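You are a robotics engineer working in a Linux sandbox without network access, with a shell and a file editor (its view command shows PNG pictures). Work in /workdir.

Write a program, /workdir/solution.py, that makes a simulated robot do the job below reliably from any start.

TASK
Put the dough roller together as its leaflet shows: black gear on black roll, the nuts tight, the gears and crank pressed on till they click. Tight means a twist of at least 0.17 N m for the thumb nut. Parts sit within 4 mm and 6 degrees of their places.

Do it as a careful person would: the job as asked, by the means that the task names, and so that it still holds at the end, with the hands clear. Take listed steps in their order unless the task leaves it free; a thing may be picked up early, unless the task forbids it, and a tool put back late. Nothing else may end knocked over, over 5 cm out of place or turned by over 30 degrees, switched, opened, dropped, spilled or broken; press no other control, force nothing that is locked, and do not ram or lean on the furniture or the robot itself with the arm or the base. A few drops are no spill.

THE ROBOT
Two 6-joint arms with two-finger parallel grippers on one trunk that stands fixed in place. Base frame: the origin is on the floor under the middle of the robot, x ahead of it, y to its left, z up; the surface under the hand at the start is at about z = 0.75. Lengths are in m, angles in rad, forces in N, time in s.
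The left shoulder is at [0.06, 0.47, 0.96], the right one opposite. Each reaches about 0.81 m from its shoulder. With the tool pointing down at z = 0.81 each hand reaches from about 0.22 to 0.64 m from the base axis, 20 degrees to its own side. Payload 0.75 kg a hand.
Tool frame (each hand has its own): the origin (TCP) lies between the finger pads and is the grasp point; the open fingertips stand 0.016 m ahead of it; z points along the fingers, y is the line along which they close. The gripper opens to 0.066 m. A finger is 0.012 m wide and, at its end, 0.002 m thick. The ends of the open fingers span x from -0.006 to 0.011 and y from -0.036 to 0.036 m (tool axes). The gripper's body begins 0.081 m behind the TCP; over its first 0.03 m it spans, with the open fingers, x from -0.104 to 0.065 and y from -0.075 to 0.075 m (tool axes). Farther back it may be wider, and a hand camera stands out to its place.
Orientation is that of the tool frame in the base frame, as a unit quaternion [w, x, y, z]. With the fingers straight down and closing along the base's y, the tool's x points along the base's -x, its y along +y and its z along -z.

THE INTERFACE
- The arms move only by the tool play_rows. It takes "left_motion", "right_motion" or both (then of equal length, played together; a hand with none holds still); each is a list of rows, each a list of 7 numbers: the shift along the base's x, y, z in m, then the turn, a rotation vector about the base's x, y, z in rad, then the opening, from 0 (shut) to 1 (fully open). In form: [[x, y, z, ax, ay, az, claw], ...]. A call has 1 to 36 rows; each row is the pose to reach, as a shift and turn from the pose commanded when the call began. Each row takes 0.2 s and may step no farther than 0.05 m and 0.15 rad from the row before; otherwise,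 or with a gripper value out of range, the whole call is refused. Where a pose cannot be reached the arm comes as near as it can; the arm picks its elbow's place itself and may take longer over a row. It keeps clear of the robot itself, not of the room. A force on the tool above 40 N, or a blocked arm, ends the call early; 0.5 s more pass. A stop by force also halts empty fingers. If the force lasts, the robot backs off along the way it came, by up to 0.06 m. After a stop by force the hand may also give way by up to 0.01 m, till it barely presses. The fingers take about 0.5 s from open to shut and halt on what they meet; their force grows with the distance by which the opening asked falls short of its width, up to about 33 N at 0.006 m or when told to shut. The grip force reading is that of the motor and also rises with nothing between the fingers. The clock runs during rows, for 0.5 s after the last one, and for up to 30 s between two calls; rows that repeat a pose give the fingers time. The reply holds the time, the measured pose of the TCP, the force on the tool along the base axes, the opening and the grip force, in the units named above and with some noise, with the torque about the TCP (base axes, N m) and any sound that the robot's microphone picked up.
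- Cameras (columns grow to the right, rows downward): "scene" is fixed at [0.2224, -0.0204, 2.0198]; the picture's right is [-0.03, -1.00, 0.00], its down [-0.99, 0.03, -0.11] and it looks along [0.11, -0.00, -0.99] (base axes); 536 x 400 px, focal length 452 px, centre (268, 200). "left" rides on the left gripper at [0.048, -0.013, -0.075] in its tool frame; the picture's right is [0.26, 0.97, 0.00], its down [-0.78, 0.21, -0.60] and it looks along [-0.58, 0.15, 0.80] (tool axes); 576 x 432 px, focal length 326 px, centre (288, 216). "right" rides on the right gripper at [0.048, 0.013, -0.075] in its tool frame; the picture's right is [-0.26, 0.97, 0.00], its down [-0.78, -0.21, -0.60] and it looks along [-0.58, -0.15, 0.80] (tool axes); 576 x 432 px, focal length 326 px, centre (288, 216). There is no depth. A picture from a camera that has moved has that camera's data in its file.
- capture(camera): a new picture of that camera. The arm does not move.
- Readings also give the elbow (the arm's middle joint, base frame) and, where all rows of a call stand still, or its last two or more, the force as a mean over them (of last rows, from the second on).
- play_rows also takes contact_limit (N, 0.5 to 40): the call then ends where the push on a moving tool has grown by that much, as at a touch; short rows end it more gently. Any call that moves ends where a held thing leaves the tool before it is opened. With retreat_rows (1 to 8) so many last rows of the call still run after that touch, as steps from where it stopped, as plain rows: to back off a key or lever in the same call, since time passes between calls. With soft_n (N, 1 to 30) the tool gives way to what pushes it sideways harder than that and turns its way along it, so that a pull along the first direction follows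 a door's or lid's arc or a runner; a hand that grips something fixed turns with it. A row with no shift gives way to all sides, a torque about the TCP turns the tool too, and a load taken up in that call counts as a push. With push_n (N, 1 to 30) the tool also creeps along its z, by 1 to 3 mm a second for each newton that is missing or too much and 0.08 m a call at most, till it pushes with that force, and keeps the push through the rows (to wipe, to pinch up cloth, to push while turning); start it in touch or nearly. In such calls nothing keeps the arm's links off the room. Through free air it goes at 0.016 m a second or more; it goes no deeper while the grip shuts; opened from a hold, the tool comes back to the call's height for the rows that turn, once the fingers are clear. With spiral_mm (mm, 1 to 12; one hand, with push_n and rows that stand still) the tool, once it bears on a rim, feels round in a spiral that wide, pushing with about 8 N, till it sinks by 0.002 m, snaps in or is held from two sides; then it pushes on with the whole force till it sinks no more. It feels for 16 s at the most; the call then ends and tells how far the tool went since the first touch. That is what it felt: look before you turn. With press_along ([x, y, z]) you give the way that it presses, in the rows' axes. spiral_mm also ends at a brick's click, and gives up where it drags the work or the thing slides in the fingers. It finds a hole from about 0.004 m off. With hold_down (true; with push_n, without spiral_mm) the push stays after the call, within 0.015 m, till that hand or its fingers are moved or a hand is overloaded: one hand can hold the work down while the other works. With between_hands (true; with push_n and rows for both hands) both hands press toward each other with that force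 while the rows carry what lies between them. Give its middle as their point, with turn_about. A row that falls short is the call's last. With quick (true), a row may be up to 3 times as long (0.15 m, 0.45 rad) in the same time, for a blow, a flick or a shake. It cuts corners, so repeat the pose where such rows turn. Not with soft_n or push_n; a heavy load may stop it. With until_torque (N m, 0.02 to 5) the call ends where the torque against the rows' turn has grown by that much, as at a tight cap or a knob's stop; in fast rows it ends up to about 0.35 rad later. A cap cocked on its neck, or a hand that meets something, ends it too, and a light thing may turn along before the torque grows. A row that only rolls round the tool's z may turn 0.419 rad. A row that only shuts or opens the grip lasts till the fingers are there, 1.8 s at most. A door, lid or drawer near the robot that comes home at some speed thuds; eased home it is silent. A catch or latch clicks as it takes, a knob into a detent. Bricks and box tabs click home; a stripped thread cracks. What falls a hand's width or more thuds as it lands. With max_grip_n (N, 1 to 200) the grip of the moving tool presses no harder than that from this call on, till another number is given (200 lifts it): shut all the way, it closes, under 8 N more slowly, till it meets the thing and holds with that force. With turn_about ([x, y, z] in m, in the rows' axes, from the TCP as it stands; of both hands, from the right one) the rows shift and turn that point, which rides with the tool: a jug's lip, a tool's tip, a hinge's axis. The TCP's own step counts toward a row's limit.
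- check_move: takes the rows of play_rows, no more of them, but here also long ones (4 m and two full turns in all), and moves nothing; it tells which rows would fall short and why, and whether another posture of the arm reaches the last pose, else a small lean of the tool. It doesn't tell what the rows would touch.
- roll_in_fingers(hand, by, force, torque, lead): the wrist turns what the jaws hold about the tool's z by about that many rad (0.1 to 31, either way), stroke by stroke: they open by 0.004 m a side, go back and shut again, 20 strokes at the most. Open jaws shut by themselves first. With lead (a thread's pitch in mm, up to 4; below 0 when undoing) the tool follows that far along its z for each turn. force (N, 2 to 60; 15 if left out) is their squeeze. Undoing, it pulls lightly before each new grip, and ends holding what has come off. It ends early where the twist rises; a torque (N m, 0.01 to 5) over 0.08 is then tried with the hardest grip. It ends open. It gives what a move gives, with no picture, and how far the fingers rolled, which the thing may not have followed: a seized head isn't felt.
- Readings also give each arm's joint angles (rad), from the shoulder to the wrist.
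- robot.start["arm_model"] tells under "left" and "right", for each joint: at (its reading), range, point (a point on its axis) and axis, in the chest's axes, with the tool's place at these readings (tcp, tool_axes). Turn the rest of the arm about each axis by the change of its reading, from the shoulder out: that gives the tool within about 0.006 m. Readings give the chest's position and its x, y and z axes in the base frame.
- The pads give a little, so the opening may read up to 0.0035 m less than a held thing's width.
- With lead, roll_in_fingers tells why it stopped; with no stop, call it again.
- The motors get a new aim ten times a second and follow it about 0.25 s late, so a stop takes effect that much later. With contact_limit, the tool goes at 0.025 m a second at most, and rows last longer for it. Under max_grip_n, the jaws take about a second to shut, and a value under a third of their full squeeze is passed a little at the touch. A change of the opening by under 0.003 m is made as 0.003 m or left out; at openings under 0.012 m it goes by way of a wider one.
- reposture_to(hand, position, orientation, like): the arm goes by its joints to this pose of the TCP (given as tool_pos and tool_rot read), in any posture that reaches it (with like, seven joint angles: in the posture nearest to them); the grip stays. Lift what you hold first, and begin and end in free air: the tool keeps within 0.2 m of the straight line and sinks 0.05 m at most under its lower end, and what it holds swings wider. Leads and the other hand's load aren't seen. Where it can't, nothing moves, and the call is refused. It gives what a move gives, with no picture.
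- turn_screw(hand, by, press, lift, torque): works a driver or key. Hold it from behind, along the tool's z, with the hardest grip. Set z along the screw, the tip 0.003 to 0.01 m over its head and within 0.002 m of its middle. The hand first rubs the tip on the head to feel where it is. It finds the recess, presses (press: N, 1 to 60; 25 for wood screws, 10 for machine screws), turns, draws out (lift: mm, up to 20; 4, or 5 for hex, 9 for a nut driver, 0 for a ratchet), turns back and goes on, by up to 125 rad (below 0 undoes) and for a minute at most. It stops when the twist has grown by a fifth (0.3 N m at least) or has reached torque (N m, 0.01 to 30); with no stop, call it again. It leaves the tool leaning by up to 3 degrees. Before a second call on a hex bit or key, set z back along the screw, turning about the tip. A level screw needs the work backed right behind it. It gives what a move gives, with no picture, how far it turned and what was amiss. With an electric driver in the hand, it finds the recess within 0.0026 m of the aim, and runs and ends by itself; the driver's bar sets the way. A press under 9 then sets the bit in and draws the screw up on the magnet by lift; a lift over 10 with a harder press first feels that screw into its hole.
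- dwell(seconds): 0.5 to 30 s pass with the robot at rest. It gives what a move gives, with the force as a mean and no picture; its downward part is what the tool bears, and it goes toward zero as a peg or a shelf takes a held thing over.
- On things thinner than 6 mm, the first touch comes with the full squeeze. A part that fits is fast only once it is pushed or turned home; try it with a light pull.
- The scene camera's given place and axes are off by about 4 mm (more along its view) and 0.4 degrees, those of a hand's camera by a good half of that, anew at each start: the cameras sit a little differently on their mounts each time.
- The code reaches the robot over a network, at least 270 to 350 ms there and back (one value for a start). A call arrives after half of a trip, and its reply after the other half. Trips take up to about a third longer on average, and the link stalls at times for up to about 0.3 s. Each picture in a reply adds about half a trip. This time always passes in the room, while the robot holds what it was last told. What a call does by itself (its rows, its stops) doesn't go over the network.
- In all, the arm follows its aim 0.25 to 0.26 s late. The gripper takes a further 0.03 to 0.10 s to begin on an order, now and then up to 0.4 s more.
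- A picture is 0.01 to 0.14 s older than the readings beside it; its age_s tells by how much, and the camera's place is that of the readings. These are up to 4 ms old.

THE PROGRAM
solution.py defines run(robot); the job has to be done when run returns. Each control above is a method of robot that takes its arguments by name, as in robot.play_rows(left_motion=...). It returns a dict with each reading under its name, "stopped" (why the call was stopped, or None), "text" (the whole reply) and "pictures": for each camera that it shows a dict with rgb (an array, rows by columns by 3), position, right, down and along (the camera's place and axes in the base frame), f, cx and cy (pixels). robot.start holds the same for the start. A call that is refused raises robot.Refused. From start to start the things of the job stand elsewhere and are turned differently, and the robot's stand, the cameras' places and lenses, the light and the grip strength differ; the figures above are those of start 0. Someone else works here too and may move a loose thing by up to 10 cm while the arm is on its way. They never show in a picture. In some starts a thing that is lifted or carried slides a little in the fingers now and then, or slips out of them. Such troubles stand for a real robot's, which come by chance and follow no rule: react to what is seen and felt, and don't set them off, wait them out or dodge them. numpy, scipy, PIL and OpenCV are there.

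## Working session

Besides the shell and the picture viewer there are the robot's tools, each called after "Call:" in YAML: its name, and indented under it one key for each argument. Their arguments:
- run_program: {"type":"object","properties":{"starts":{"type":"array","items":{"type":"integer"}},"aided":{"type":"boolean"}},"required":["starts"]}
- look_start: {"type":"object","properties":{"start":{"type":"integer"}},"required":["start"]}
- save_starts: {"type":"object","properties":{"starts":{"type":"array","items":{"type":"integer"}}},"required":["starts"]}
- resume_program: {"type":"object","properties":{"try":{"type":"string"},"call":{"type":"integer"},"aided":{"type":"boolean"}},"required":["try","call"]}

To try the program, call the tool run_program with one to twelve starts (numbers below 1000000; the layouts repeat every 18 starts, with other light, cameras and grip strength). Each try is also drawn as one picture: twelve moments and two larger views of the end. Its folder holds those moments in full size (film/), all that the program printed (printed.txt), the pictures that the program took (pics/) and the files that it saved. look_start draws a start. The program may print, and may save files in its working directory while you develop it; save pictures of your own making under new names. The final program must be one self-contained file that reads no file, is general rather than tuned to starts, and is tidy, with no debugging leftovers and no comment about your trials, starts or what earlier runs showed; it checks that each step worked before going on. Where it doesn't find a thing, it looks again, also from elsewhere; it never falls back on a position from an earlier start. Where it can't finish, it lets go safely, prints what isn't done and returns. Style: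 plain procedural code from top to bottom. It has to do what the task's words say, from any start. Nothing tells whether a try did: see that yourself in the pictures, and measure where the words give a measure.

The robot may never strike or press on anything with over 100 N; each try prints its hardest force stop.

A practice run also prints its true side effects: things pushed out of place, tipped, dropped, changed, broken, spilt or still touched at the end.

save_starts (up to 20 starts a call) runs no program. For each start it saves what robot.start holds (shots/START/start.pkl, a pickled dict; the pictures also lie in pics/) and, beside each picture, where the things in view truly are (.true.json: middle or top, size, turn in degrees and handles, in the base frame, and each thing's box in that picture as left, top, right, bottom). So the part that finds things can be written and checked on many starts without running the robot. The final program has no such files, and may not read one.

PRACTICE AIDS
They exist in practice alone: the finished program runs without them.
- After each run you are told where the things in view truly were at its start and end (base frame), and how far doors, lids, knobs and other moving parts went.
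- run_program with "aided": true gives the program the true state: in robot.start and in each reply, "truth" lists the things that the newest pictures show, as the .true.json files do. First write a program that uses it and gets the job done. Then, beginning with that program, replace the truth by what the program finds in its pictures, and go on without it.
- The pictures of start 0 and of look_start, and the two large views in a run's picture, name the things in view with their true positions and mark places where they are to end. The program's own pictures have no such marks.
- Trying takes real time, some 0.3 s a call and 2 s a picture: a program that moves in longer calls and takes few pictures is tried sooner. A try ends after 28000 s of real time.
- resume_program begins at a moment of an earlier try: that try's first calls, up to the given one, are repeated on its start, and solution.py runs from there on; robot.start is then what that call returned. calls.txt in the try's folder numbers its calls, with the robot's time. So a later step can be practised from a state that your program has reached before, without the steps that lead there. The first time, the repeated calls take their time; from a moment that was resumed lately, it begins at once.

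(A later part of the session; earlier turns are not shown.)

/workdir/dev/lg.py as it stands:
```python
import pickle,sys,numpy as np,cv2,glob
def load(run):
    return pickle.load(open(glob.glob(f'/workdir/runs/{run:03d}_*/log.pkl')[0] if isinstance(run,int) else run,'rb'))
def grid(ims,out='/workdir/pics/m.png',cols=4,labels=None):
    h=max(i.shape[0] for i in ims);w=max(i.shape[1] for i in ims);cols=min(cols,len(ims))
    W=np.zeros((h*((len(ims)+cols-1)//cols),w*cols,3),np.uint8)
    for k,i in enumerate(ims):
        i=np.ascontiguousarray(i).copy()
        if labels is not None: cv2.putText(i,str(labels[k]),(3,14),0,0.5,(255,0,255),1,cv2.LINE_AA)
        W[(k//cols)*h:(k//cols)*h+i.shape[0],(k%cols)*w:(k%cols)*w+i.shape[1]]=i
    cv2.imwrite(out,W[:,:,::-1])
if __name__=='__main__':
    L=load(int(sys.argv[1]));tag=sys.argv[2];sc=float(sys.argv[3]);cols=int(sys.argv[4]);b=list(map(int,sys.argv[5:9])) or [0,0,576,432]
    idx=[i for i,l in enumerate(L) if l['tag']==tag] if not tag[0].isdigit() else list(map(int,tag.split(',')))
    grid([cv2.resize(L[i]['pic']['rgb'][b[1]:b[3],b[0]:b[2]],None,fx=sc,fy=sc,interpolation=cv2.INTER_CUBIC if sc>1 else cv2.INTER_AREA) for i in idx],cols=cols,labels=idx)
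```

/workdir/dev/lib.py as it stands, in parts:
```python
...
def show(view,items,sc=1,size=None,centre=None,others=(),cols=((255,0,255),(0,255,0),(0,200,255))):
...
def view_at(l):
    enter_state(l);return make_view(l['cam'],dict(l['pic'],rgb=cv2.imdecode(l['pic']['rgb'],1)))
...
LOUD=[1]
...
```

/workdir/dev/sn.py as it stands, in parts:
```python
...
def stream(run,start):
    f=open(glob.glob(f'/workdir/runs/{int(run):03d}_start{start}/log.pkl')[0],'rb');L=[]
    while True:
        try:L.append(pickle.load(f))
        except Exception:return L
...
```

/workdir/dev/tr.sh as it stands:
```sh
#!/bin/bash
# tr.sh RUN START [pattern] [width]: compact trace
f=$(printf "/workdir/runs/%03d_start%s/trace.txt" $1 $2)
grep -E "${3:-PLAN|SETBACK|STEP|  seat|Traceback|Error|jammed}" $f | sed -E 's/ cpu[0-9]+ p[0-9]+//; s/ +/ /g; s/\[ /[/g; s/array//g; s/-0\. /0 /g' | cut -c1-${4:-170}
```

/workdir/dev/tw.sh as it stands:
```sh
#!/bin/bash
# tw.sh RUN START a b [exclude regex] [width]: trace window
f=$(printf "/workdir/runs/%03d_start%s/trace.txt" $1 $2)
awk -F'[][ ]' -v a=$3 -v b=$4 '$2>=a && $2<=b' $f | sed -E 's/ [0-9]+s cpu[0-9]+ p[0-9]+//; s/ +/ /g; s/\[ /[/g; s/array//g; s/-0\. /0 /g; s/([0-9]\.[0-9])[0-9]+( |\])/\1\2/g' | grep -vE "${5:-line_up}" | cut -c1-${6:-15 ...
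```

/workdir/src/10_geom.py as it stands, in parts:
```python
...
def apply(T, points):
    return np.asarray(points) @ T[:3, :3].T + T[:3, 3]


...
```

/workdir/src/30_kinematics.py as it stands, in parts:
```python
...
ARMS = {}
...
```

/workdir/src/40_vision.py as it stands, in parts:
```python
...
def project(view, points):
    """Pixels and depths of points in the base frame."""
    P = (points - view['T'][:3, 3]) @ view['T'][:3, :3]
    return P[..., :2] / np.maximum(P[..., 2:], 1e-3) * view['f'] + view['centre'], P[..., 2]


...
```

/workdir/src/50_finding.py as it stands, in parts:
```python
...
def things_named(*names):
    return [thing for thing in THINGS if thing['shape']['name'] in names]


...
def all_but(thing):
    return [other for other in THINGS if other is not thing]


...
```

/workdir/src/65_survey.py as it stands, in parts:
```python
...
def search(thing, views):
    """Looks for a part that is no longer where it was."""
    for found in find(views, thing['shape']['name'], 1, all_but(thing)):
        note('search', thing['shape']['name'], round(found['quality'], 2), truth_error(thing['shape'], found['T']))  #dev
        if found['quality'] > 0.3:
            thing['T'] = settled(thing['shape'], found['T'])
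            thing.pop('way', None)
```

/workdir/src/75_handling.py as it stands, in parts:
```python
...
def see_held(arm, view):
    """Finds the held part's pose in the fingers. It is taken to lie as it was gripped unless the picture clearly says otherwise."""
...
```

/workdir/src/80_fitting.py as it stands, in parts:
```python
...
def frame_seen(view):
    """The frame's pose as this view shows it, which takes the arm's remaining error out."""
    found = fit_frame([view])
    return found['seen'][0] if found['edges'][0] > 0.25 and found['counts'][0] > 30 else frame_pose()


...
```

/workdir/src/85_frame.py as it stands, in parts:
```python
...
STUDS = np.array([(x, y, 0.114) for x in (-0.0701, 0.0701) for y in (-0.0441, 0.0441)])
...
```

```bash
cd /workdir; for s in 0 2 4; do echo "== $s"; dev/tr.sh 20 $s 'TRIAL|SETBACK|Traceback|Error' 330 | sed 's/TRIAL //; s/ [0-9]*s\]/]/'; done | cut -c1-300
```

```text
== 0
[195] nut m 1 depth 6.8 t 2 slid [-0.4 0 0.4 -0.1 4. 0. ] (1.8 -0.4 z2.7 y0.1) p(1.2 -0.3 z-6.1 y0.1)
[210] nut m 2 depth 5.2 t 13 slid [-0.4 0 -0.2 -0.4 3. 0. ] (1.9 -0.1 z2.4 y0.1) p(1.4 0.3 z-0.1 y0.1) p(0.6 0.6 z-1.4 y0.2) p(-0.3 1.4 z-0.9 y0.2) r(0.4 -0.3 z-5.4 y0.7) p(0.5 -0.1 z-7.4 y0.5)
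[223] nut m 0 depth 6.6 t 5 slid [-0.3 0. -0.1 0.9 2. -0.2] (1.7 -0.4 z2.1 y0.1) (0.9 0.0 z-7.1 y0.3) F [-5.1, -5.5, -1.2] T [0.06, -0.08, -0.02] w 0.0222 g 33.0 the right tool went since the first touch: [0.0004, 0.0008, -0.0067] | stopped in row 2 (right hand): it sank and bears again, or is held 
[226] SETBACK out of reach
[273] nut m 1 depth 7.2 t 5 slid [0.5 0.1 -1. 0.2 4.5 -0.1] (2.0 0.4 z4.4 y0.0) p(2.4 -0.2 z-0.2 y0.1) p(2.5 -0.3 z-3.8 y0.1) p(2.5 -0.4 z-7.9 y0.2)
[293] nut m 2 depth 7.5 t 3 slid [0.1 0 -0.5 -0.8 3.9 0. ] (2.2 -0.3 z1.2 y0.3) p(1.7 -0.1 z-3.8 y0.4) p(1.8 -0.2 z-7.9 y0.4)
[295] SETBACK out of reach
[332] nut m 1 depth 7.7 t 7 slid [0.2 0. -0.3 -0.2 2.4 0 ] (1.9 0.2 z4.3 y0.0) p(2.1 -0.3 z0.6 y0.1) p(1.9 -0.5 z-2.5 y0.1) p(1.6 -0.8 z-4.5 y0.1) p(1.6 -0.7 z-7.8 y0.1)
[341] nut m 2 depth 7.9 t 3 slid [0.1 0 -0.4 -0.8 4.6 0. ] (2.0 -0.4 z2.0 y-0.0) p(1.7 -0.0 z-2.1 y0.0) p(2.1 -0.3 z-8.2 y0.1)
[356] nut m 0 depth 0.5 t 18 slid [-0.3 -0.1 -0.9 0 0.1 0. ] (2.1 -0.2 z4.4 y-0.1) (2.3 9.6 z-1.3 y-0.1) F [-1.9, -0.2, 1.7] T [0.09, -0.06, 0.05] w 0.0236 g 32.8 the right tool went since the first touch: [0.0091, -0.0014, 0.0077]
[356] SETBACK out of reach
[356] RECOVERY SETBACK out of reach
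[408] nut m 1 depth -0.8 t 34 slid [0.1 -0.1 -0.1 0. 0 0 ] (1.9 -0.1 z3.0 y0.1) p(1.9 0.5 z1.5 y-0.0) p(2.5 1.1 z1.2 y0.0) r(2.5 0.9 z1.2 y0.2) p(3.0 1.3 z1.1 y0.2) r(4.5 -0.6 z1.1 y0.3) p(4.9 -0.1 z1.2 y0.2) r(3.6 -1.6 z1.3 y0.3) p(4.4 -0.9 z1.2 y0.3) r(5.6 -2.6 z1.0 y0.1) p(6.1 -2.0 z1.0 y0.1) r(4
[430] nut m 2 depth 2.6 t 44 slid [0.2 0. -0.1 0.4 2.4 0 ] (1.9 0.3 z2.3 y0.0) p(2.8 1.2 z1.9 y-0.0) r(0.8 0.6 z1.4 y0.1) p(0.6 0.7 z1.1 y0.2) r(0.8 0.2 z1.1 y0.3) p(0.5 0.4 z0.9 y0.2) r(2.1 -1.0 z1.1 y0.1) p(1.9 -0.9 z0.9 y0.1) r(5.1 -4.1 z1.4 y0.0) p(5.0 -3.6 z1.4 y0.1) r(7.4 -5.8 z0.7 y-0.2) p(8.
[439] nut m 0 depth 5.7 t 16 slid [-0.1 0. 0.1 0. 0.1 0 ] (2.0 0.2 z3.5 y0.0) (10.0 9.0 z-5.3 y-0.0) F [1.9, -3.9, -0.1] T [0.01, 0.02, 0.0] w 0.0238 g 32.6 the left tool went since the first touch: [0.0071, -0.0066, -0.0071] | stopped in row 2 (left hand): it sank and bears again, or is held from t
[467] nut m 1 depth -1.8 t 34 slid [0. 0 0 0 0. 0.] (-1.8 0.8 z4.6 y-0.2) p(-1.4 1.8 z2.2 y-0.2) p(-0.5 2.0 z1.7 y-0.2) r(0.1 -0.1 z2.1 y-0.0) p(0.7 0.6 z2.0 y-0.1) r(1.2 -0.2 z2.0 y-0.2) p(1.9 0.3 z1.9 y-0.2) r(1.7 -0.3 z2.3 y-0.4) p(2.9 0.8 z1.9 y-0.4) r(2.7 -1.4 z2.3 y-0.1) p(3.6 -0.6 z1.9 y-0.1)
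[489] nut m 2 depth -1.8 t 44 slid [-0.1 0. 0. 0. 0.1 0 ] (-2.1 1.3 z4.1 y-0.1) p(-1.7 1.7 z2.0 y-0.1) p(-1.4 1.6 z1.7 y-0.1) r(-1.2 0.7 z0.9 y0.0) p(-1.0 0.4 z0.5 y0.0) r(0.0 -0.4 z1.4 y-0.3) p(-0.2 -0.2 z1.0 y-0.3) r(1.4 -2.2 z1.7 y-0.3) p(2.2 -1.5 z1.9 y-0.3) r(0.0 -2.2 z1.6 y-0.2) p(0.3 -1.1 z0.
[505] nut m 0 depth 6.7 t 8 slid [-0.1 0. 0 0. 0. 0 ] (-1.6 1.1 z3.5 y0.3) (-1.4 -1.3 z-6.2 y0.3) F [0.9, -1.1, 2.0] T [0.01, 0.1, -0.02] w 0.0238 g 33.4 the left tool went since the first touch: [-0.0041, 0.0018, -0.0082] | stopped in row 2 (left hand): it sank and bears again, or is held from two 
[526] nut m 1 depth 2.1 t 38 slid [0.3 -0.1 -0.4 0.2 1.1 0 ] (1.8 -2.1 z3.7 y-0.0) p(2.4 -1.2 z1.8 y-0.0) p(3.7 -0.7 z1.9 y0.0) r(4.3 -3.3 z1.9 y0.0) p(5.5 -2.1 z2.0 y0.0) r(5.7 -3.4 z2.0 y0.0) p(6.8 -3.0 z1.9 y0.0) r(7.3 -3.4 z1.5 y0.1) p(8.4 -2.7 z-0.7 y0.2) p(9.3 -2.0 z-2.1 y0.2) p(10.0 -1.1 z-2.
[551] nut m 2 depth 2.4 t 49 slid [0. 0.1 0.5 0.1 7.9 0.1] (1.6 -2.3 z4.2 y-0.0) p(1.7 -1.8 z2.3 y-0.0) p(2.3 -1.5 z2.2 y-0.0) r(0.2 -2.1 z2.0 y0.2) p(-0.2 -1.3 z1.5 y0.2) r(-0.0 -2.3 z1.8 y0.2) p(0.0 -1.7 z1.5 y0.2) r(0.4 -2.5 z1.9 y0.3) p(0.6 -2.1 z1.6 y0.2) r(5.2 -8.5 z1.6 y-0.1) p(4.5 -9.4 z-0.2
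[558] nut m 0 depth 21.6 t 22 slid [0.5 0. -1. -0.3 3.2 0.1] (1.6 -1.9 z3.3 y-0.1) (13.7 -10.0 z-22.1 y0.2) F [0.3, -1.2, 2.4] T [0.05, 0.03, 0.0] w 0.0238 g 33.4 the left tool went since the first touch: [-0.0107, -0.0095, -0.0224] | stopped in row 2 (left hand): it sank and bears again, or is held
[598] block m 1 depth 7.9 t 7 slid [0.1 0. -0.1 0. 0.1 -0.1] (1.8 0.1 z2.2 y-0.1) p(2.2 -0.6 z-0.6 y-0.2) p(1.7 -0.8 z-2.0 y-0.2) p(1.3 -1.3 z-4.6 y-0.1) p(1.4 -1.5 z-7.6 y-0.1)
[608] block m 2 depth 6.2 t 8 slid [0. 0. 0 0. 0.1 0. ] (2.0 -0.3 z3.9 y-0.1) p(2.7 -0.9 z1.6 y-0.1) p(2.6 -1.2 z-0.6 y-0.0) p(1.9 -1.4 z-2.2 y-0.0) p(1.7 -1.6 z-4.2 y0.1) p(1.9 -1.6 z-6.1 y-0.0)
[614] block m 0 depth 21.8 t 10 slid [-0.2 -0.1 0.2 -0.1 3.2 0.1] (2.3 -0.1 z3.6 y0.0) (1.2 -1.3 z-21.5 y0.2) F [-1.6, -2.7, -1.7] T [0.1, -0.07, -0.02] w 0.0227 g 33.2 the right tool went since the first touch: [-0.0025, -0.0009, -0.0205] | stopped in row 2 (right hand): it sank and bears again, or
[633] block m 1 depth 0.3 t 34 slid [0. 0. -0.2 0.1 -0.3 -0.1] (-1.9 0.7 z3.2 y0.0) p(-1.9 1.3 z0.3 y0.1) p(-2.4 1.7 z0.2 y0.1) r(-0.2 4.3 z-0.0 y0.4) p(-1.0 4.7 z-0.3 y0.3) r(0.1 5.2 z0.0 y0.2) p(-0.8 5.5 z-0.4 y0.2) r(0.2 5.3 z-0.5 y0.2) p(-0.6 5.8 z-0.7 y0.1) r(0.4 5.0 z-0.3 y0.3) p(0.3 5.4 z-0.6
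[656] block m 2 depth 0.9 t 44 slid [-0.5 -0.1 0 0.2 1.7 -0.3] (-2.0 1.5 z3.3 y0.0) p(-1.9 1.6 z0.4 y-0.0) p(-2.1 1.7 z0.4 y-0.0) r(1.2 4.4 z0.5 y-0.2) p(0.7 5.1 z0.1 y-0.2) r(2.2 4.9 z0.2 y-0.2) p(1.2 5.1 z0.1 y-0.2) r(1.9 4.8 z0.0 y0.2) p(1.4 5.0 z-0.1 y0.2) r(2.1 6.1 z0.0 y0.1) p(1.4 5.8 z-0.7 y0
[666] block m 0 depth 6.8 t 14 slid [-0.6 0. 0.4 -0.2 13.7 0.3] (-2.1 1.4 z4.8 y0.1) (-6.6 3.3 z-6.9 y-0.4) F [1.8, 2.4, 7.0] T [-0.15, -0.13, -0.02] w 0.0227 g 32.5 the right tool went since the first touch: [-0.0001, 0.0033, -0.0063] | stopped in row 2 (right hand): it sank and bears again, or is 
[686] block m 1 depth 7.5 t 13 slid [0.1 0. -0.2 0. 0.1 0. ] (1.5 -1.7 z2.1 y0.2) p(1.3 -1.6 z0.6 y0.2) p(1.8 -1.7 z-2.1 y0.2) p(1.5 -0.9 z-1.0 y0.3) r(2.0 -0.5 z-1.5 y0.1) p(2.0 -1.5 z-4.7 y0.1) p(1.7 -1.7 z-7.4 y0.1)
[697] block m 2 depth 6.3 t 20 slid [0.1 0. -0.1 0 0.1 -0.1] (1.7 -1.9 z1.9 y-0.2) p(2.0 -2.0 z-0.9 y-0.1) p(1.5 -1.9 z-1.6 y-0.1) r(1.9 -1.2 z-2.0 y-0.1) p(1.6 -0.8 z-3.0 y0.1) r(1.8 -1.4 z-2.8 y0.0) p(1.5 -2.2 z-6.5 y0.0)
[704] block m 0 depth 23.2 t 22 slid [1. 0. -1.7 -0.1 -0.4 -0.1] (1.7 -2.3 z3.5 y0.0) (-0.1 -2.1 z-24.2 y0.0) F [-7.3, -9.8, -4.2] T [0.03, -0.05, -0.04] w 0.0227 g 32.9 the right tool went since the first touch: [-0.0008, 0.0005, 0.0008]
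== 2
[94] SETBACK the nut is not where it was
[209] bar m 1 depth 6.9 t 17 slid [0.3 0.1 -0.9 0 -0.5 0.1] (2.3 -0.1 z2.5 y-0.1) p(2.0 0.7 z0.1 y-0.0) p(1.1 1.1 z-0.7 y-0.1) r(2.8 2.0 z0.1 y-0.2) p(1.8 2.5 z-0.0 y-0.2) r(1.7 2.8 z-0.0 y-0.1) p(0.8 2.9 z-3.6 y0.0) p(1.1 2.7 z-7.6 y-0.0)
[220] bar m 2 depth 8.7 t 15 slid [-0.1 -0.1 0.6 0. 0.2 -0.1] (2.1 -0.3 z3.3 y-0.1) p(2.6 -1.4 z0.5 y-0.0) p(1.6 -0.9 z0.3 y-0.1) r(2.6 1.5 z0.2 y-0.6) p(1.8 2.0 z-1.0 y-0.7) p(1.0 1.7 z-4.8 y-0.5) p(1.2 0.8 z-8.4 y-0.3)
[227] bar m 0 depth 22.0 t 10 slid [0 0 0 0. -0.2 0.2] (2.1 -0.3 z2.6 y-0.2) (1.3 1.4 z-22.1 y0.2) F [0.8, 1.1, -1.9] T [0.07, 0.0, 0.0] w 0.013 g 33.1 the right tool went since the first touch: [-0.0005, -0.0016, -0.0012] | stopped in row 2 (right hand): it sank and bears again, or is held from two
[249] bar m 1 depth -1.0 t 34 slid [-0.3 0. 0 0 0 0 ] (-2.1 0.9 z2.3 y-0.0) p(-2.6 1.5 z-0.0 y0.0) p(-3.0 1.8 z-0.0 y0.0) r(-0.5 2.2 z0.4 y0.2) p(-1.6 3.1 z-0.2 y0.3) r(-0.8 4.4 z0.5 y-0.2) p(-1.3 4.7 z-0.0 y-0.2) r(-2.1 4.7 z-0.0 y0.3) p(-2.6 5.0 z-0.1 y0.5) r(1.0 5.1 z0.4 y-0.0) p(-0.2 5.7 z0.1 y-
[267] bar m 2 depth -0.7 t 44 slid [-0.1 0 -0.3 0 0. 0.1] (-1.7 1.2 z2.8 y0.1) p(-1.5 1.3 z0.4 y0.2) p(-1.7 1.6 z0.2 y0.2) r(1.3 5.0 z0.4 y0.0) p(0.7 5.4 z0.5 y0.2) r(-0.1 5.3 z0.2 y0.2) p(-0.5 5.4 z0.1 y0.1) r(0.1 3.8 z-0.2 y0.2) p(-0.5 4.1 z-0.2 y0.2) r(2.0 6.4 z0.4 y0.1) p(1.7 6.7 z0.3 y0.0) r(2.
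[284] bar m 0 depth 20.8 t 14 slid [0 0.1 -1.1 0 -0.1 0.1] (-1.7 1.0 z4.6 y-0.2) (-11.2 3.8 z-22.0 y-0.1) F [1.3, 1.3, 0.0] T [-0.03, 0.05, -0.02] w 0.013 g 33.0 the right tool went since the first touch: [0.0008, 0.0063, -0.022] | stopped in row 2 (right hand): it sank and bears again, or is held f
[310] bar m 1 depth -0.5 t 34 slid [0 0 0.1 0. 0. -0.1] (1.4 -2.0 z3.7 y-0.1) p(1.5 -1.6 z0.8 y-0.0) p(1.0 -0.8 z0.5 y-0.0) r(3.1 2.0 z0.6 y0.0) p(2.5 2.6 z0.7 y0.0) r(2.6 2.1 z0.8 y-0.3) p(1.9 2.6 z0.4 y-0.2) r(4.1 1.8 z1.1 y0.1) p(3.2 2.2 z0.7 y0.2) r(4.4 3.6 z1.0 y-0.1) p(4.1 3.9 z0.6 y-0.0) r(4.
[323] bar m 2 depth 8.4 t 13 slid [-0.3 0.1 0.1 0. 0.2 0 ] (1.5 -1.6 z4.4 y-0.1) p(0.5 -0.8 z0.5 y0.0) p(-0.3 0.4 z-0.5 y0.0) r(1.2 1.9 z-0.5 y-0.1) p(0.6 2.3 z-3.5 y0.1) p(0.7 2.4 z-8.3 y0.1)
[329] bar m 0 depth 21.2 t 10 slid [-0.2 0. 0.6 0 0.4 0. ] (1.3 -1.7 z3.4 y-0.1) (-0.2 2.1 z-20.4 y-0.3) F [-0.3, 1.5, 3.2] T [-0.07, 0.24, 0.03] w 0.013 g 33.2 the right tool went since the first touch: [0.0013, -0.0016, -0.0225] | stopped in row 2 (right hand): it sank and bears again, or is held 
[378] cover m 1 depth 7.1 t 7 slid [-0.1 0 0.1 0. 0. 0 ] (1.1 -0.5 z2.4 y0.0) p(0.7 -0.1 z0.8 y0.0) p(0.2 0.2 z-1.9 y0.1) p(-0.0 0.7 z-4.2 y0.1) p(-1.3 1.7 z-7.0 y0.1)
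[389] cover m 2 depth 7.8 t 6 slid [0.1 0. -0.1 0 -0.1 0. ] (1.8 -0.8 z4.0 y-0.2) p(1.3 -0.5 z1.0 y-0.2) p(1.5 -0.9 z-2.6 y-0.2) p(-0.1 0.6 z-5.1 y-0.2) p(-1.0 0.5 z-8.2 y-0.2)
[400] cover m 0 depth 64.8 t 13 slid [0.1 0 -0.1 0 0 0. ] (2.1 -0.6 z2.3 y0.1) (-0.8 1.1 z-64.7 y0.5) F [-0.5, -0.6, 0.7] T [-0.06, 0.04, -0.02] w 0.022 g 33.3 
[415] cover m 1 depth 6.7 t 5 slid [-0.1 -0.1 0.2 0 0 0.1] (-1.9 0.9 z1.5 y0.1) p(-2.0 1.0 z-0.8 y0.2) p(-1.6 0.6 z-4.0 y0.2) p(-1.0 0.3 z-6.8 y0.2)
[428] cover m 2 depth 5.7 t 23 slid [0. 0 -0.2 -0.2 0. 0.1] (-1.9 0.8 z3.3 y0.0) p(-3.1 1.4 z2.3 y0.0) r(0.4 3.4 z2.2 y-0.2) p(-1.2 4.3 z2.3 y-0.1) r(-0.6 3.6 z2.5 y-0.1) p(-0.5 3.5 z0.2 y0.0) p(0.2 2.8 z-1.4 y0.0) p(0.0 3.0 z-3.9 y0.1) p(-0.4 3.2 z-6.0 y0.1)
[436] cover m 0 depth 67.6 t 13 slid [0.1 -0.1 2.4 -0.1 -0.1 0.2] (-2.4 0.4 z2.9 y-0.1) (-4.4 2.3 z-64.8 y0.3) F [0.4, 0.1, 1.3] T [-0.04, 0.06, -0.02] w 0.022 g 32.9 
[455] cover m 1 depth 5.6 t 24 slid [0. 0.1 -0.1 0.1 0 0.1] (1.1 -2.6 z4.5 y0.1) p(0.2 -1.8 z3.1 y0.1) p(-0.2 -1.5 z1.2 y0.1) p(-2.0 0.4 z0.5 y0.1) r(1.8 1.1 z0.6 y0.0) p(0.2 2.2 z-1.4 y0.1) p(-0.1 2.5 z-4.2 y0.1) p(-1.4 4.5 z-4.9 y0.1) r(1.2 2.0 z0.4 y-0.0) p(-0.6 3.3 z-0.8 y-0.0) p(-0.2 3.2 z-3.3 
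[472] cover m 2 depth 7.9 t 16 slid [0. 0 0 0 0 0.1] (1.3 -2.2 z5.4 y-0.0) p(-0.1 -0.9 z3.1 y-0.0) p(-2.3 0.4 z3.1 y-0.0) r(0.2 2.7 z2.3 y-0.2) p(-1.3 3.2 z1.0 y-0.2) p(-1.6 3.2 z-2.3 y-0.2) p(-1.9 3.7 z-5.1 y-0.2) p(-2.8 4.0 z-7.8 y-0.2)
[480] cover m 0 depth 65.2 t 13 slid [0. 0 0.3 0.1 -0.1 0. ] (1.1 -2.2 z4.5 y0.1) (-1.8 -0.3 z-64.6 y0.5) F [-1.4, -0.7, 0.5] T [-0.07, 0.05, -0.03] w 0.022 g 33.0 
== 4
[147] block m 1 depth 8.2 t 7 slid [0. 0.1 0 0 0. -0.1] (1.9 0.1 z2.7 y0.0) p(1.4 -0.1 z-0.5 y0.0) p(0.8 0.6 z-2.8 y0.1) p(0.9 0.5 z-5.1 y0.1) p(0.3 0.5 z-7.9 y0.1)
[159] block m 2 depth 7.1 t 7 slid [0. 0. -0.1 0.2 0.1 -0.1] (1.9 0.2 z3.5 y-0.1) p(1.7 0.3 z0.2 y-0.1) p(0.7 0.7 z-2.1 y-0.1) p(0.8 0.3 z-4.4 y-0.1) p(0.8 0.4 z-7.0 y-0.1)
[165] block m 0 depth 25.8 t 8 slid [-0.1 0. 0.1 -0.1 -0.3 0. ] (2.2 -0.3 z4.1 y-0.1) (0.8 1.1 z-25.6 y0.2) F [0.0, 1.1, 2.6] T [-0.12, 0.24, -0.01] w 0.0228 g 32.8 the right tool went since the first touch: [-0.0012, -0.0007, -0.0242] | stopped in row 2 (right hand): it sank and bears again, or is 
[184] block m 1 depth 6.3 t 19 slid [0. 0 0 0. 0. -0.1] (-1.8 0.8 z3.4 y0.0) p(-1.6 0.5 z0.6 y0.0) p(-2.1 1.1 z0.6 y0.1) r(-1.1 2.6 z0.6 y0.1) p(-0.6 2.2 z-0.9 y0.2) p(-0.6 2.0 z-1.6 y0.2) r(0.7 1.5 z-0.9 y0.2) p(0.3 1.7 z-3.3 y0.3) p(0.2 1.9 z-6.0 y0.3)
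[203] block m 2 depth 1.3 t 46 slid [-0.5 -0.1 0.1 0.1 1.6 -0.3] (-2.1 1.0 z4.0 y-0.1) p(-2.2 1.2 z2.2 y-0.1) p(-2.5 1.5 z0.4 y-0.0) p(-3.4 1.9 z0.7 y-0.0) r(-4.2 -2.6 z0.4 y0.4) p(-4.6 -2.7 z0.3 y0.3) r(1.1 7.3 z0.6 y-0.2) p(-0.5 7.6 z0.4 y-0.2) r(1.3 6.5 z0.6 y-0.3) p(0.5 6.4 z-0.3 y-0.2) r(1.6 7.
[216] block m 0 depth 4.7 t 9 slid [-0.3 -0.1 -0.1 0.5 9.8 0.3] (-1.4 0.4 z3.5 y-0.1) (-3.8 4.7 z-4.9 y0.4) F [0.8, 0.2, 0.4] T [-0.07, 0.04, -0.03] w 0.0228 g 32.8 the right tool went since the first touch: [0.0017, -0.0005, -0.0056] | stopped in row 2 (right hand): it sank and bears again, or is h
[237] block m 1 depth 5.7 t 13 slid [0.1 0.1 -0.1 0. -0.6 0 ] (1.7 -2.3 z2.7 y0.1) p(1.5 -2.5 z0.3 y0.0) p(1.2 -2.1 z-0.1 y-0.1) r(2.1 -0.7 z-0.1 y-0.1) p(1.6 0.1 z-1.4 y0.1) p(1.2 0.4 z-3.1 y0.1) p(0.9 0.7 z-6.0 y0.0)
[262] block m 2 depth 5.1 t 41 slid [0.5 0. -1.1 -0.3 -11.7 0 ] (2.3 -3.2 z2.5 y0.1) p(2.5 -3.2 z0.3 y0.0) p(2.2 -3.1 z-0.4 y0.0) r(3.7 -3.3 z-0.4 y-0.0) p(3.1 -3.6 z-0.9 y0.2) r(3.3 -3.6 z-0.8 y0.2) p(3.1 -3.2 z-2.6 y0.2) p(2.8 -3.0 z-2.8 y0.2) r(3.2 -3.0 z-1.2 y0.3) p(3.5 -3.1 z-3.1 y0.2) p(3.2 -3
[271] block m 0 depth 25.5 t 6 slid [0.2 0. -0.3 0 -0.5 0. ] (1.4 -2.3 z4.4 y-0.1) (0.4 1.1 z-25.6 y0.1) F [-0.3, 0.8, 2.1] T [-0.04, 0.15, -0.02] w 0.0228 g 33.0 the right tool went since the first touch: [0.0004, -0.0002, -0.0238] | stopped in row 2 (right hand): it sank and bears again, or is hel
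[307] nut m 1 depth 6.4 t 11 slid [-0.6 0.1 0.4 0 0.1 0. ] (2.3 -0.2 z3.0 y-0.0) p(1.3 0.7 z2.1 y0.0) r(0.1 1.5 z1.8 y0.3) p(-1.5 1.5 z-1.2 y0.2) p(-1.5 0.8 z-3.6 y0.3) p(-1.8 1.3 z-6.0 y0.3)
[326] nut m 2 depth 7.1 t 46 slid [-0.8 0 0.1 0. 0.1 0 ] (2.2 0.2 z1.5 y0.0) p(1.5 0.6 z1.7 y0.2) r(5.2 4.2 z1.5 y0.1) p(4.9 4.4 z1.5 y0.1) r(6.6 5.9 z1.4 y0.0) p(6.7 6.9 z-2.3 y-0.0) p(6.2 7.3 z-1.7 y-0.0) r(8.2 3.3 z-2.0 y0.1) p(8.3 3.7 z-2.1 y0.1) r(7.5 4.9 z-1.6 y-0.0) p(7.6 5.2 z-1.2 y0.0) r(-0
[333] nut m 0 depth 6.2 t 19 slid [0.3 -0.1 -0.8 0. -0.1 0 ] (1.6 -0.3 z2.4 y0.1) (-1.4 1.3 z-6.7 y-0.2) F [-8.3, -8.8, 1.5] T [-0.01, -0.07, 0.0] w 0.0221 g 32.6 the right tool went since the first touch: [0.0007, 0.0013, 0.0001]
[343] nut m 1 depth 6.7 t 3 slid [-0.5 0 -0.1 -0.3 3.2 0.1] (-2.1 1.0 z2.7 y0.0) p(-2.1 0.7 z-1.6 y0.1) p(-1.7 0.9 z-6.6 y0.1)
[358] nut m 2 depth -1.8 t 43 slid [0.3 0.1 0. 0.3 1.6 0 ] (-1.9 0.8 z2.8 y0.0) p(-3.1 1.6 z2.6 y0.0) r(-0.7 2.7 z0.9 y0.1) p(-1.8 2.0 z-0.3 y0.3) r(-0.5 3.3 z1.8 y0.0) p(-1.2 2.6 z0.6 y0.1) r(1.7 4.6 z2.4 y-0.2) p(1.3 4.8 z2.4 y-0.2) r(1.2 4.3 z2.9 y-0.2) p(0.4 4.3 z2.4 y-0.1) r(1.4 4.8 z2.5 y-0.1)
[367] nut m 0 depth 4.7 t 15 slid [-0.8 0.1 0.1 0 0. 0. ] (-2.3 0.9 z3.9 y-0.1) (-2.2 0.7 z-4.9 y-0.0) F [-4.2, -4.6, -1.8] T [0.11, -0.06, 0.02] w 0.0221 g 33.0 the right tool went since the first touch: [-0.0004, 0.0002, 0.0015] | stopped in row 2 (right hand): it sank and bears again, or is held 
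[387] nut m 1 depth -4.6 t 38 slid [-0.1 0. 0.1 0 0.1 0. ] (1.3 -2.0 z4.3 y-0.3) p(1.2 -2.0 z5.2 y-0.2) r(2.6 -0.7 z5.2 y-0.0) p(2.3 -0.5 z5.2 y-0.0) r(4.2 0.2 z5.0 y-0.1) p(4.1 0.5 z4.7 y0.0) r(4.5 1.1 z7.2 y-0.0) p(4.5 1.0 z4.5 y0.1) p(5.0 1.3 z2.2 y0.1) p(4.5 2.1 z1.6 y0.3) r(4.4 1.1 z9.5 y-0.0) 
[413] nut m 2 depth -1.9 t 44 slid [-0.2 0 -0.1 0. 0. 0 ] (1.1 -2.1 z3.5 y0.0) p(1.1 -2.0 z3.3 y0.0) r(3.0 -2.3 z2.1 y0.0) p(2.6 -2.6 z2.2 y0.1) r(3.6 -0.9 z3.9 y0.1) p(2.6 -1.6 z1.3 y0.2) p(2.8 -1.4 z2.5 y0.3) r(4.8 0.1 z1.4 y0.1) p(4.0 0.1 z1.6 y0.1) r(5.0 -0.0 z2.7 y0.1) p(4.3 0.1 z1.7 y0.2) r(5.
[421] nut m 0 depth 7.0 t 6 slid [-0.4 0 0.5 0. 0.1 0 ] (1.4 -2.5 z2.5 y0.1) (-1.1 0.9 z-6.8 y-0.1) F [4.9, 5.8, 8.0] T [-0.05, 0.39, -0.06] w 0.0221 g 33.1 the right tool went since the first touch: [0.0031, 0.0016, -0.0079] | stopped in row 2 (right hand): it sank and bears again, or is held from 
[423] RECOVERY SETBACK out of reach
```

```bash
cd /workdir && cat > /tmp/a.py <<'E'
import re,sys
for s in sys.argv[1:]:
    print('==',s)
    for l in open(f'runs/020_start{s}/trace.txt'):
        if 'SETBACK' in l or 'Error' in l: print(l.split(' ')[0],l.split('] ',1)[1].strip()[:80])
        if 'TRIAL' in l:
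            P=re.findall(r'\((-?[\d.]+ -?[\d.]+ z-?[\d.]+) y',l);m=re.search(r'TRIAL (\w+) m (\d) depth (\S+) t (\d+) slid \[(.*?)\]',l);sl=[float(x) for x in m.group(5).split()]
            print(l.split(' ')[0],*m.groups()[:4],'slid',round(max(map(abs,sl[:3])),1),round(max(map(abs,sl[3:]))),'|',P[0],'|',P[2] if len(P)>3 else '','|',P[-1],len(P), l.split('hand): ')[-1][:45].strip() if 'hand): ' in l and 'it sank and' not in l else '')
E
python3 /tmp/a.py 5 6 8 23; grep -h "stopped in row" runs/020_start*/trace.txt | sed 's/.*hand): //' | cut -c1-150 | sort | uniq -c
```

```text
== 5
[154 guard 1 6.2 16 slid 0.3 2 | 2.1 -0.3 z3.6 | 2.4 -0.0 z-1.5 | 1.0 1.4 z-6.6 7 
[167 guard 2 6.1 12 slid 0.3 2 | 2.2 -0.1 z3.7 | 1.1 0.0 z-2.2 | 0.0 0.8 z-6.2 5 
[173 guard 0 25.4 13 slid 0.8 3 | 2.2 -0.1 z3.9 |  | 0.4 2.6 z-26.3 2 
[192 guard 1 5.4 18 slid 0.2 2 | -2.1 1.2 z3.1 | -2.0 1.2 z-1.5 | -0.0 0.7 z-5.5 8 
[205 guard 2 6.2 22 slid 0.3 2 | -2.1 1.1 z4.1 | -2.0 0.8 z-1.8 | 0.3 0.9 z-6.1 8 
[215 guard 0 4.0 9 slid 0.1 2 | -2.3 0.6 z3.5 |  | -3.2 1.0 z-4.0 2 
[231 guard 1 5.7 22 slid 0.4 8 | 1.4 -2.0 z3.2 | 2.7 -1.1 z1.3 | 1.5 -3.0 z-5.7 9 
[250 guard 2 6.3 12 slid 1.0 9 | 1.1 -1.3 z2.7 | 2.6 -0.4 z-0.4 | 2.6 -3.6 z-6.7 5 
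[260 guard 0 21.4 14 slid 0.0 5 | 1.3 -1.4 z3.5 |  | -5.0 -3.4 z-21.5 2 
[306 cover 1 7.2 5 slid 0.1 0 | 1.8 1.4 z4.4 | 1.9 0.2 z-4.3 | 1.3 0.7 z-6.9 4 
[320 cover 2 5.9 9 slid 0.1 0 | 2.1 -0.5 z2.9 | 1.5 -0.1 z-0.0 | 1.1 -0.7 z-6.0 6 
[333 cover 0 67.8 13 slid 0.1 0 | 2.2 -0.3 z2.5 |  | 0.2 1.5 z-67.7 2 
[348 cover 1 7.7 5 slid 0.0 0 | -1.7 0.6 z4.0 | 1.6 -2.2 z-5.2 | 2.5 -3.5 z-8.1 4 
[360 cover 2 8.7 5 slid 0.1 0 | -1.6 1.4 z2.1 | 1.9 -2.7 z-5.4 | 2.5 -3.4 z-8.7 4 
[372 cover 0 66.7 13 slid 0.1 0 | -1.9 0.6 z2.8 |  | -2.6 1.5 z-66.5 2 
[383 cover 1 8.2 5 slid 0.0 0 | 1.8 -1.8 z3.6 | 4.3 -4.7 z-5.2 | 5.6 -6.4 z-8.3 4 
[392 cover 2 7.1 12 slid 0.1 0 | 1.7 -2.0 z3.2 | 3.4 -4.1 z-4.2 | 7.6 -4.4 z-7.0 5 
[400 cover 0 67.3 13 slid 0.1 0 | 1.7 -2.4 z3.0 |  | 1.2 -1.8 z-67.6 2 
== 6
[162 cover 1 7.6 8 slid 0.8 0 | 1.8 -0.1 z3.5 | -0.1 1.1 z-0.0 | 1.4 1.3 z-8.5 6 
[177 cover 2 5.9 5 slid 0.6 0 | 2.2 -0.0 z3.5 | 2.3 -0.2 z-3.8 | 2.3 -0.1 z-6.4 4 
[183 cover 0 66.6 13 slid 0.5 0 | 2.5 -0.6 z2.8 |  | 0.4 1.2 z-66.1 2 
[202 cover 1 7.7 23 slid 0.2 0 | -2.2 0.6 z1.4 | -3.9 2.0 z0.0 | -1.6 2.3 z-7.4 11 
[228 cover 2 1.7 44 slid 0.0 0 | -2.4 0.7 z2.7 | -0.0 1.2 z0.1 | 0.5 5.7 z-1.8 13 
[241 cover 0 65.2 13 slid 0.5 0 | -1.9 0.9 z3.9 |  | -2.5 1.8 z-64.5 2 
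[262 cover 1 5.6 21 slid 0.0 0 | 1.8 -2.7 z3.3 | 1.8 -3.3 z-3.2 | 1.3 -1.3 z-5.6 10 
[280 cover 2 5.7 5 slid 0.4 0 | 1.7 -2.3 z1.7 | 3.1 -2.1 z-4.6 | 3.2 -2.3 z-6.4 4 
[287 cover 0 67.2 13 slid 0.2 0 | 1.9 -2.4 z2.6 |  | 0.5 -1.0 z-66.5 2 
[329 block 1 5.4 5 slid 0.1 0 | 2.3 -0.3 z2.3 | 1.3 -1.9 z-2.3 | 1.1 -2.5 z-5.9 4 
[339 block 2 7.5 5 slid 0.0 0 | 2.1 -0.2 z2.3 | 1.4 -3.1 z-3.9 | 1.5 -3.0 z-7.5 4 
[345 block 0 10.3 16 slid 1.6 11 | 2.0 -0.4 z2.5 |  | -2.9 3.6 z-9.5 2 
[371 block 1 5.5 33 slid 0.5 14 | -1.4 0.8 z1.4 | 1.8 2.2 z-0.4 | 2.1 3.7 z-5.8 14 
[373 SETBACK out of reach
[412 block 1 6.8 5 slid 0.1 0 | 2.3 -0.4 z3.7 | 1.4 -2.1 z-4.2 | 1.2 -2.5 z-7.1 4 
[424 block 2 6.3 5 slid 0.1 1 | 1.9 -0.5 z1.5 | 1.2 -1.8 z-3.4 | 1.1 -2.4 z-6.3 4 
[432 block 0 6.0 11 slid 0.6 11 | 1.8 -0.1 z3.8 |  | -0.1 0.5 z-6.4 2 
[450 block 1 8.5 3 slid 0.1 0 | -2.2 0.4 z3.2 |  | 0.9 -2.8 z-8.4 3 
[467 block 2 5.3 35 slid 0.5 11 | -1.8 1.2 z3.9 | 4.4 2.1 z0.2 | 6.7 1.0 z-5.5 13 
[485 block 0 6.3 7 slid 0.6 14 | -1.9 1.7 z0.5 |  | -4.6 2.3 z-6.9 2 
[488 SETBACK out of reach
[489 RECOVERY SETBACK out of reach
[546 block 1 1.6 34 slid 1.0 0 | 2.2 0.2 z4.5 | 2.3 -0.3 z0.1 | 1.7 -1.3 z-0.6 13 
[560 block 2 8.1 7 slid 0.1 0 | 2.2 -0.5 z3.7 | 1.7 -1.5 z-2.2 | 1.0 -2.4 z-8.4 5 
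[567 block 0 6.0 14 slid 0.8 12 | 2.0 -0.2 z4.0 |  | 1.8 1.7 z-6.2 2 
[594 block 1 5.3 39 slid 0.8 13 | -1.5 0.9 z3.3 | -1.5 1.6 z-0.3 | 1.8 4.8 z-5.5 16 
[606 SETBACK out of reach
[606 RECOVERY SETBACK out of reach
[652 block 1 7.3 7 slid 0.0 0 | 1.9 -0.1 z2.2 | 1.1 -1.2 z-2.6 | 0.9 -1.9 z-8.0 5 
[672 block 2 2.5 44 slid 0.6 7 | 2.0 -0.3 z2.6 | -0.9 0.9 z-0.1 | 0.7 5.3 z-2.4 13 
[688 block 0 2.6 19 slid 0.6 9 | 1.9 0.3 z3.6 |  | 3.4 2.1 z-2.3 2 
[715 block 1 1.2 36 slid 0.1 0 | -2.0 1.2 z2.6 | -2.0 2.1 z-0.7 | -0.2 8.4 z-1.2 14 
[739 block 2 1.6 45 slid 0.1 2 | -2.4 1.2 z3.5 | -1.8 1.6 z-1.1 | 0.2 6.3 z-1.8 13 
[752 block 0 4.3 19 slid 0.5 9 | -1.8 0.6 z3.0 |  | -7.7 2.4 z-4.8 2 
[774 block 1 7.0 7 slid 0.1 0 | 1.1 -2.2 z3.2 | 1.3 -2.2 z-1.5 | 0.7 -1.5 z-6.9 5 
[783 block 2 6.7 13 slid 0.0 0 | 1.3 -1.9 z2.1 | 0.9 -1.5 z-2.1 | 0.6 -1.5 z-6.8 6 
[794 block 0 26.0 7 slid 0.1 0 | 1.6 -1.9 z2.0 |  | 0.5 -1.6 z-25.9 2 
== 8
[182 bar 1 7.8 7 slid 0.2 0 | 2.4 0.6 z3.9 | 2.1 0.5 z-1.6 | 2.3 -0.4 z-8.1 5 
[195 bar 2 7.5 8 slid 0.5 0 | 1.7 0.3 z4.1 | 2.3 -0.9 z-0.8 | 2.4 -0.7 z-7.9 6 
[202 bar 0 21.5 22 slid 0.4 0 | 2.4 0.1 z2.9 |  | 0.0 0.3 z-21.7 2 
[220 bar 1 -0.4 34 slid 0.2 0 | -2.1 1.3 z2.0 | -3.1 2.2 z0.5 | -0.5 6.0 z0.5 13 
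[239 bar 2 0.0 44 slid 0.2 0 | -2.0 0.9 z2.6 | -2.8 1.1 z0.3 | 2.3 5.3 z0.1 13 
[244 bar 0 -0.5 13 slid 0.5 0 | -2.1 1.1 z3.7 |  | 2.2 12.8 z-0.1 2 
[259 bar 1 7.5 15 slid 0.5 0 | 1.4 -2.0 z3.2 | 0.7 -2.2 z0.1 | 1.6 -0.7 z-7.4 8 
[272 bar 2 6.3 15 slid 0.7 3 | 1.6 -2.2 z3.6 | 2.0 -1.9 z-0.4 | 2.4 -0.5 z-7.2 7 
[279 bar 0 20.8 9 slid 1.2 0 | 1.6 -1.9 z2.9 |  | 0.8 -0.2 z-21.2 2 
[319 tray 1 7.8 5 slid 0.0 0 | 1.9 -0.6 z4.0 | 2.0 -1.2 z-3.6 | 1.8 -1.1 z-7.6 4 
[328 tray 2 5.6 5 slid 0.0 0 | 2.5 -0.1 z2.5 | 3.6 -2.5 z-3.6 | 3.1 -3.1 z-5.7 4 
[336 tray 0 66.7 13 slid 0.1 0 | 1.8 -0.2 z2.3 |  | 0.5 0.2 z-66.6 2 
[339 SETBACK out of reach
[347 RECOVERY SETBACK stopped: stopped in row 5 (right hand): the held thing left the
[350 RECOVERY SETBACK the tray has slipped out of the fingers
[367 SETBACK no way to take hold of the tray
[373 SETBACK no way to take hold of the tray
[377 SETBACK no way to take hold of the tray
[382 SETBACK no way to take hold of the tray
== 23
[161 guard 1 7.6 22 slid 0.7 2 | 1.7 0.2 z3.3 | 2.9 0.1 z-0.5 | 1.7 1.5 z-7.6 9 
[172 guard 2 7.7 7 slid 0.1 0 | 1.9 -0.3 z2.2 | 0.9 0.6 z-2.8 | 1.2 1.5 z-7.0 5 
[178 guard 0 27.9 20 slid 1.3 4 | 2.1 0.1 z3.9 |  | -1.5 -3.5 z-28.8 2 
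[196 guard 1 9.4 16 slid 0.1 0 | -2.1 0.8 z2.0 | -0.7 0.9 z-2.1 | 0.5 1.0 z-8.7 7 
[210 guard 2 7.2 21 slid 0.2 1 | -1.8 1.2 z3.6 | -1.8 1.4 z-1.7 | 0.7 1.6 z-6.9 8 
[216 guard 0 38.5 24 slid 0.7 3 | -1.9 0.8 z3.0 |  | 8.9 -7.4 z-38.4 2 
[237 guard 1 8.8 17 slid 0.1 0 | 1.1 -1.8 z2.9 | 1.4 -0.6 z-0.7 | 0.0 1.9 z-8.4 8 
[249 guard 2 8.8 15 slid 0.2 0 | 1.6 -2.0 z3.7 | 1.4 -0.3 z-0.6 | 0.3 2.1 z-7.9 7 
[260 guard 0 27.9 9 slid 0.2 1 | 1.6 -2.4 z3.8 |  | 2.2 2.0 z-26.9 2 
[362 chute 1 1.5 34 slid 0.6 0 | 2.0 -0.0 z0.3 | 1.3 0.2 z-1.4 | 4.2 3.6 z-1.8 13 
[381 chute 2 1.7 44 slid 0.4 2 | 2.0 0.4 z3.0 | 2.3 2.0 z-0.5 | 5.1 2.8 z-1.3 13 
[386 chute 0 27.9 9 slid 0.6 0 | 2.1 -0.1 z2.1 |  | -2.8 2.0 z-27.6 2 
[400 chute 1 8.3 5 slid 0.1 0 | -1.8 1.0 z2.8 | -1.3 2.2 z-4.6 | -1.6 2.1 z-7.8 4 
[417 chute 2 5.4 29 slid 0.6 0 | -2.2 1.5 z3.1 | -0.9 1.1 z-1.9 | -0.6 0.7 z-6.2 10 
[422 chute 0 5.0 6 slid 0.6 3 | -2.2 1.0 z4.2 |  | -4.7 4.0 z-7.9 2 
[450 chute 1 1.0 36 slid 0.4 0 | 1.6 -1.8 z4.6 | 2.8 -1.0 z4.0 | -0.8 -1.9 z-1.0 14 
[468 chute 2 1.8 44 slid 0.3 0 | 1.6 -2.3 z4.5 | 0.7 -5.0 z1.7 | -1.3 -1.5 z-0.9 13 
[478 chute 0 1.4 6 slid 0.1 0 | 1.3 -2.2 z5.0 |  | -2.6 1.9 z-1.0 2 
     54 it sank and bears again, or is held from two sides; the commanded pose is now the measured one
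      2 the held thing left the tool; the commanded pose is now the measured one
```

```bash
cd /workdir && cat dev/sn.py | head -40; dev/tw.sh 20 6 305 329 'line_up|TRIAL' 200
```

```text
# sn.py RUN START [tag-substring|call range a-b] [zoom] : shows snaps with overlay, cropped round the overlay
import sys,glob,pickle,numpy as np,cv2
sys.path.insert(0,'/workdir/dev');from lg import grid
def stream(run,start):
    f=open(glob.glob(f'/workdir/runs/{int(run):03d}_start{start}/log.pkl')[0],'rb');L=[]
    while True:
        try:L.append(pickle.load(f))
        except Exception:return L
if __name__=='__main__':
    L=stream(*sys.argv[1:3]);sel=sys.argv[3].split(',');W=int(sys.argv[4]) if len(sys.argv)>4 else 380;ims=[];lab=[]
    def ok(l):
        r=[s for s in sel if s[0].isdigit()];t=[s for s in sel if not s[0].isdigit()]
        return (not r or any(int(s.split('-')[0])<=l['call']<=int(s.split('-')[-1]) for s in r)) and (not t or any(s in l['tag'] for s in t))
    for l in L:
        if l['cam']=='snap' and ok(l):
            im=cv2.imdecode(l['jpg'],1);uv=l['uv']
            if len(uv):c=(uv.min(0)+uv.max(0))/2;s=np.clip(np.ptp(uv,axis=0).max()*1.3,130,576)
            else:c=np.array([288,216]);s=576
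            k=W/s;o=c-np.array([s,s*.8])/2
            im=cv2.warpAffine(im,np.array([[k,0,-o[0]*k],[0,k,-o[1]*k]]),(W,int(W*.8)),flags=cv2.INTER_CUBIC)
            for p in (uv-o)*k:cv2.circle(im,tuple(int(x) for x in np.round(p*16)),11,(255,0,255),-1,cv2.LINE_AA,4)
            ims.append(im);lab.append(f"{l['call']} {l['tag']}")
    print(len(ims));grid(ims[:16],cols=max(1,1540//W),labels=lab)
[305] sight 0.6 423 [0.2 0.7 2.4]
[308] at grasp [-0.0 -0.2 -0.4] 
[309] grip 22.6 of 23.0
[311] held 0.6 0.6 [392] 1 [-0.8 -0.2 -0.8 0.3 0.1 -0.1 ] [-0.8 -0.4 -0.8 0.9 0.2 -0.0] 22.6
[313] held 0.6 0.6 [392] 1 [-0.7 -0.1 -0.9 0.1 0.3 -0.0] [-0.7 -0.5 -0.8 1.0 0.3 0 ] 22.6
[313] frame 0.6 0.6 [420] [0.4 1.1 0.5 0.0 -0.1 -0.1]
[315] held 0.6 0.6 [393] 1 [-0.7 -0.1 -0.9 0.1 0.3 -0.0] [-0.7 -0.4 -0.9 0.9 0.3 -0.0] 22.6
[315] frame 0.6 0.6 [448] [0.6 1.2 0.6 0.0 -0.1 -0.1]
[320] held 0.6 0.6 [393] 1 [-0.7 -0.1 -0.7 0.1 0.3 -0.0] [-0.7 -0.2 -0.7 0.5 0.3 0. ] 22.6
[320] frame 0.6 0.6 [365] [0.4 0.9 0.5 0.0 -0.1 -0.1]
[329] held 0.6 0.6 [395] 1 [-0.7 -0.1 -0.7 0.1 0.5 -0.0] [-0.7 -0.2 -0.7 0.6 0.6 -0.0] 22.6
```

```bash
cd /workdir && python3 dev/sn.py 20 6 320-320 760
```

```text
2
```

View /workdir/pics/m.png

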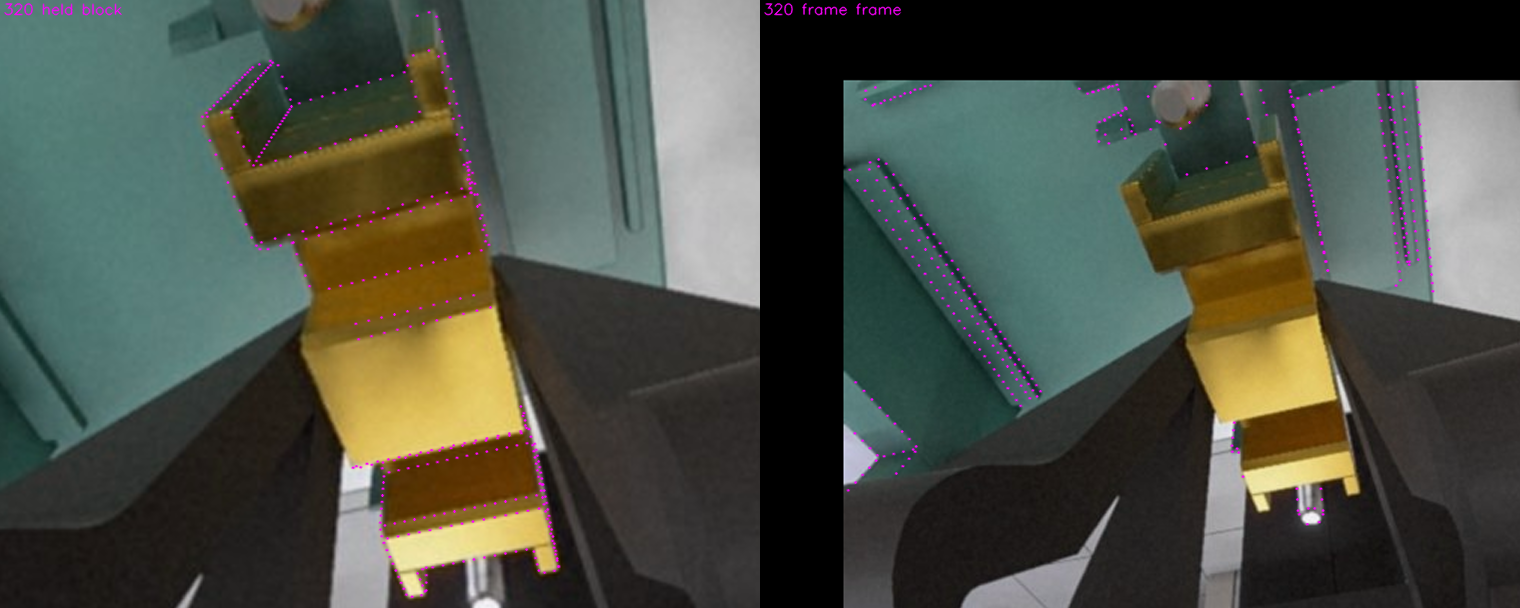

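```bash
cd /workdir && cat > dev/z1.py <<'E'
exec(open('dev/lib.py').read());LOUD[0]=0
def hov(run,s,c):
    l=[l for l in stream(run,s) if 'pic' in l and l['call']<=c][-1];v=view_at(l);arm=ARMS[l['cam']]
    if arm['held']: arm['held']['grasp']=dict(cost=0);see_held(arm,v)
    return v,arm
if __name__=='__main__':
    v,arm=hov(20,6,320);F=frame_seen(v);fr=things_named('frame')[0]
    c=project(v,apply(F,STUDS))[0];print(c,v['f'])
    ims=[show(v,[(fr['shape'],F)],5,(150,120),x,all_but(fr)) for x in c if -40<x[0]<600 and -40<x[1]<460]
    grid(ims,cols=2)
E
python3 dev/z1.py
```

```text
[[  -9.78  346.6 ]
 [-265.23  170.91]
 [ 310.42  290.19]
 [ 218.17   16.09]] 326.3
```

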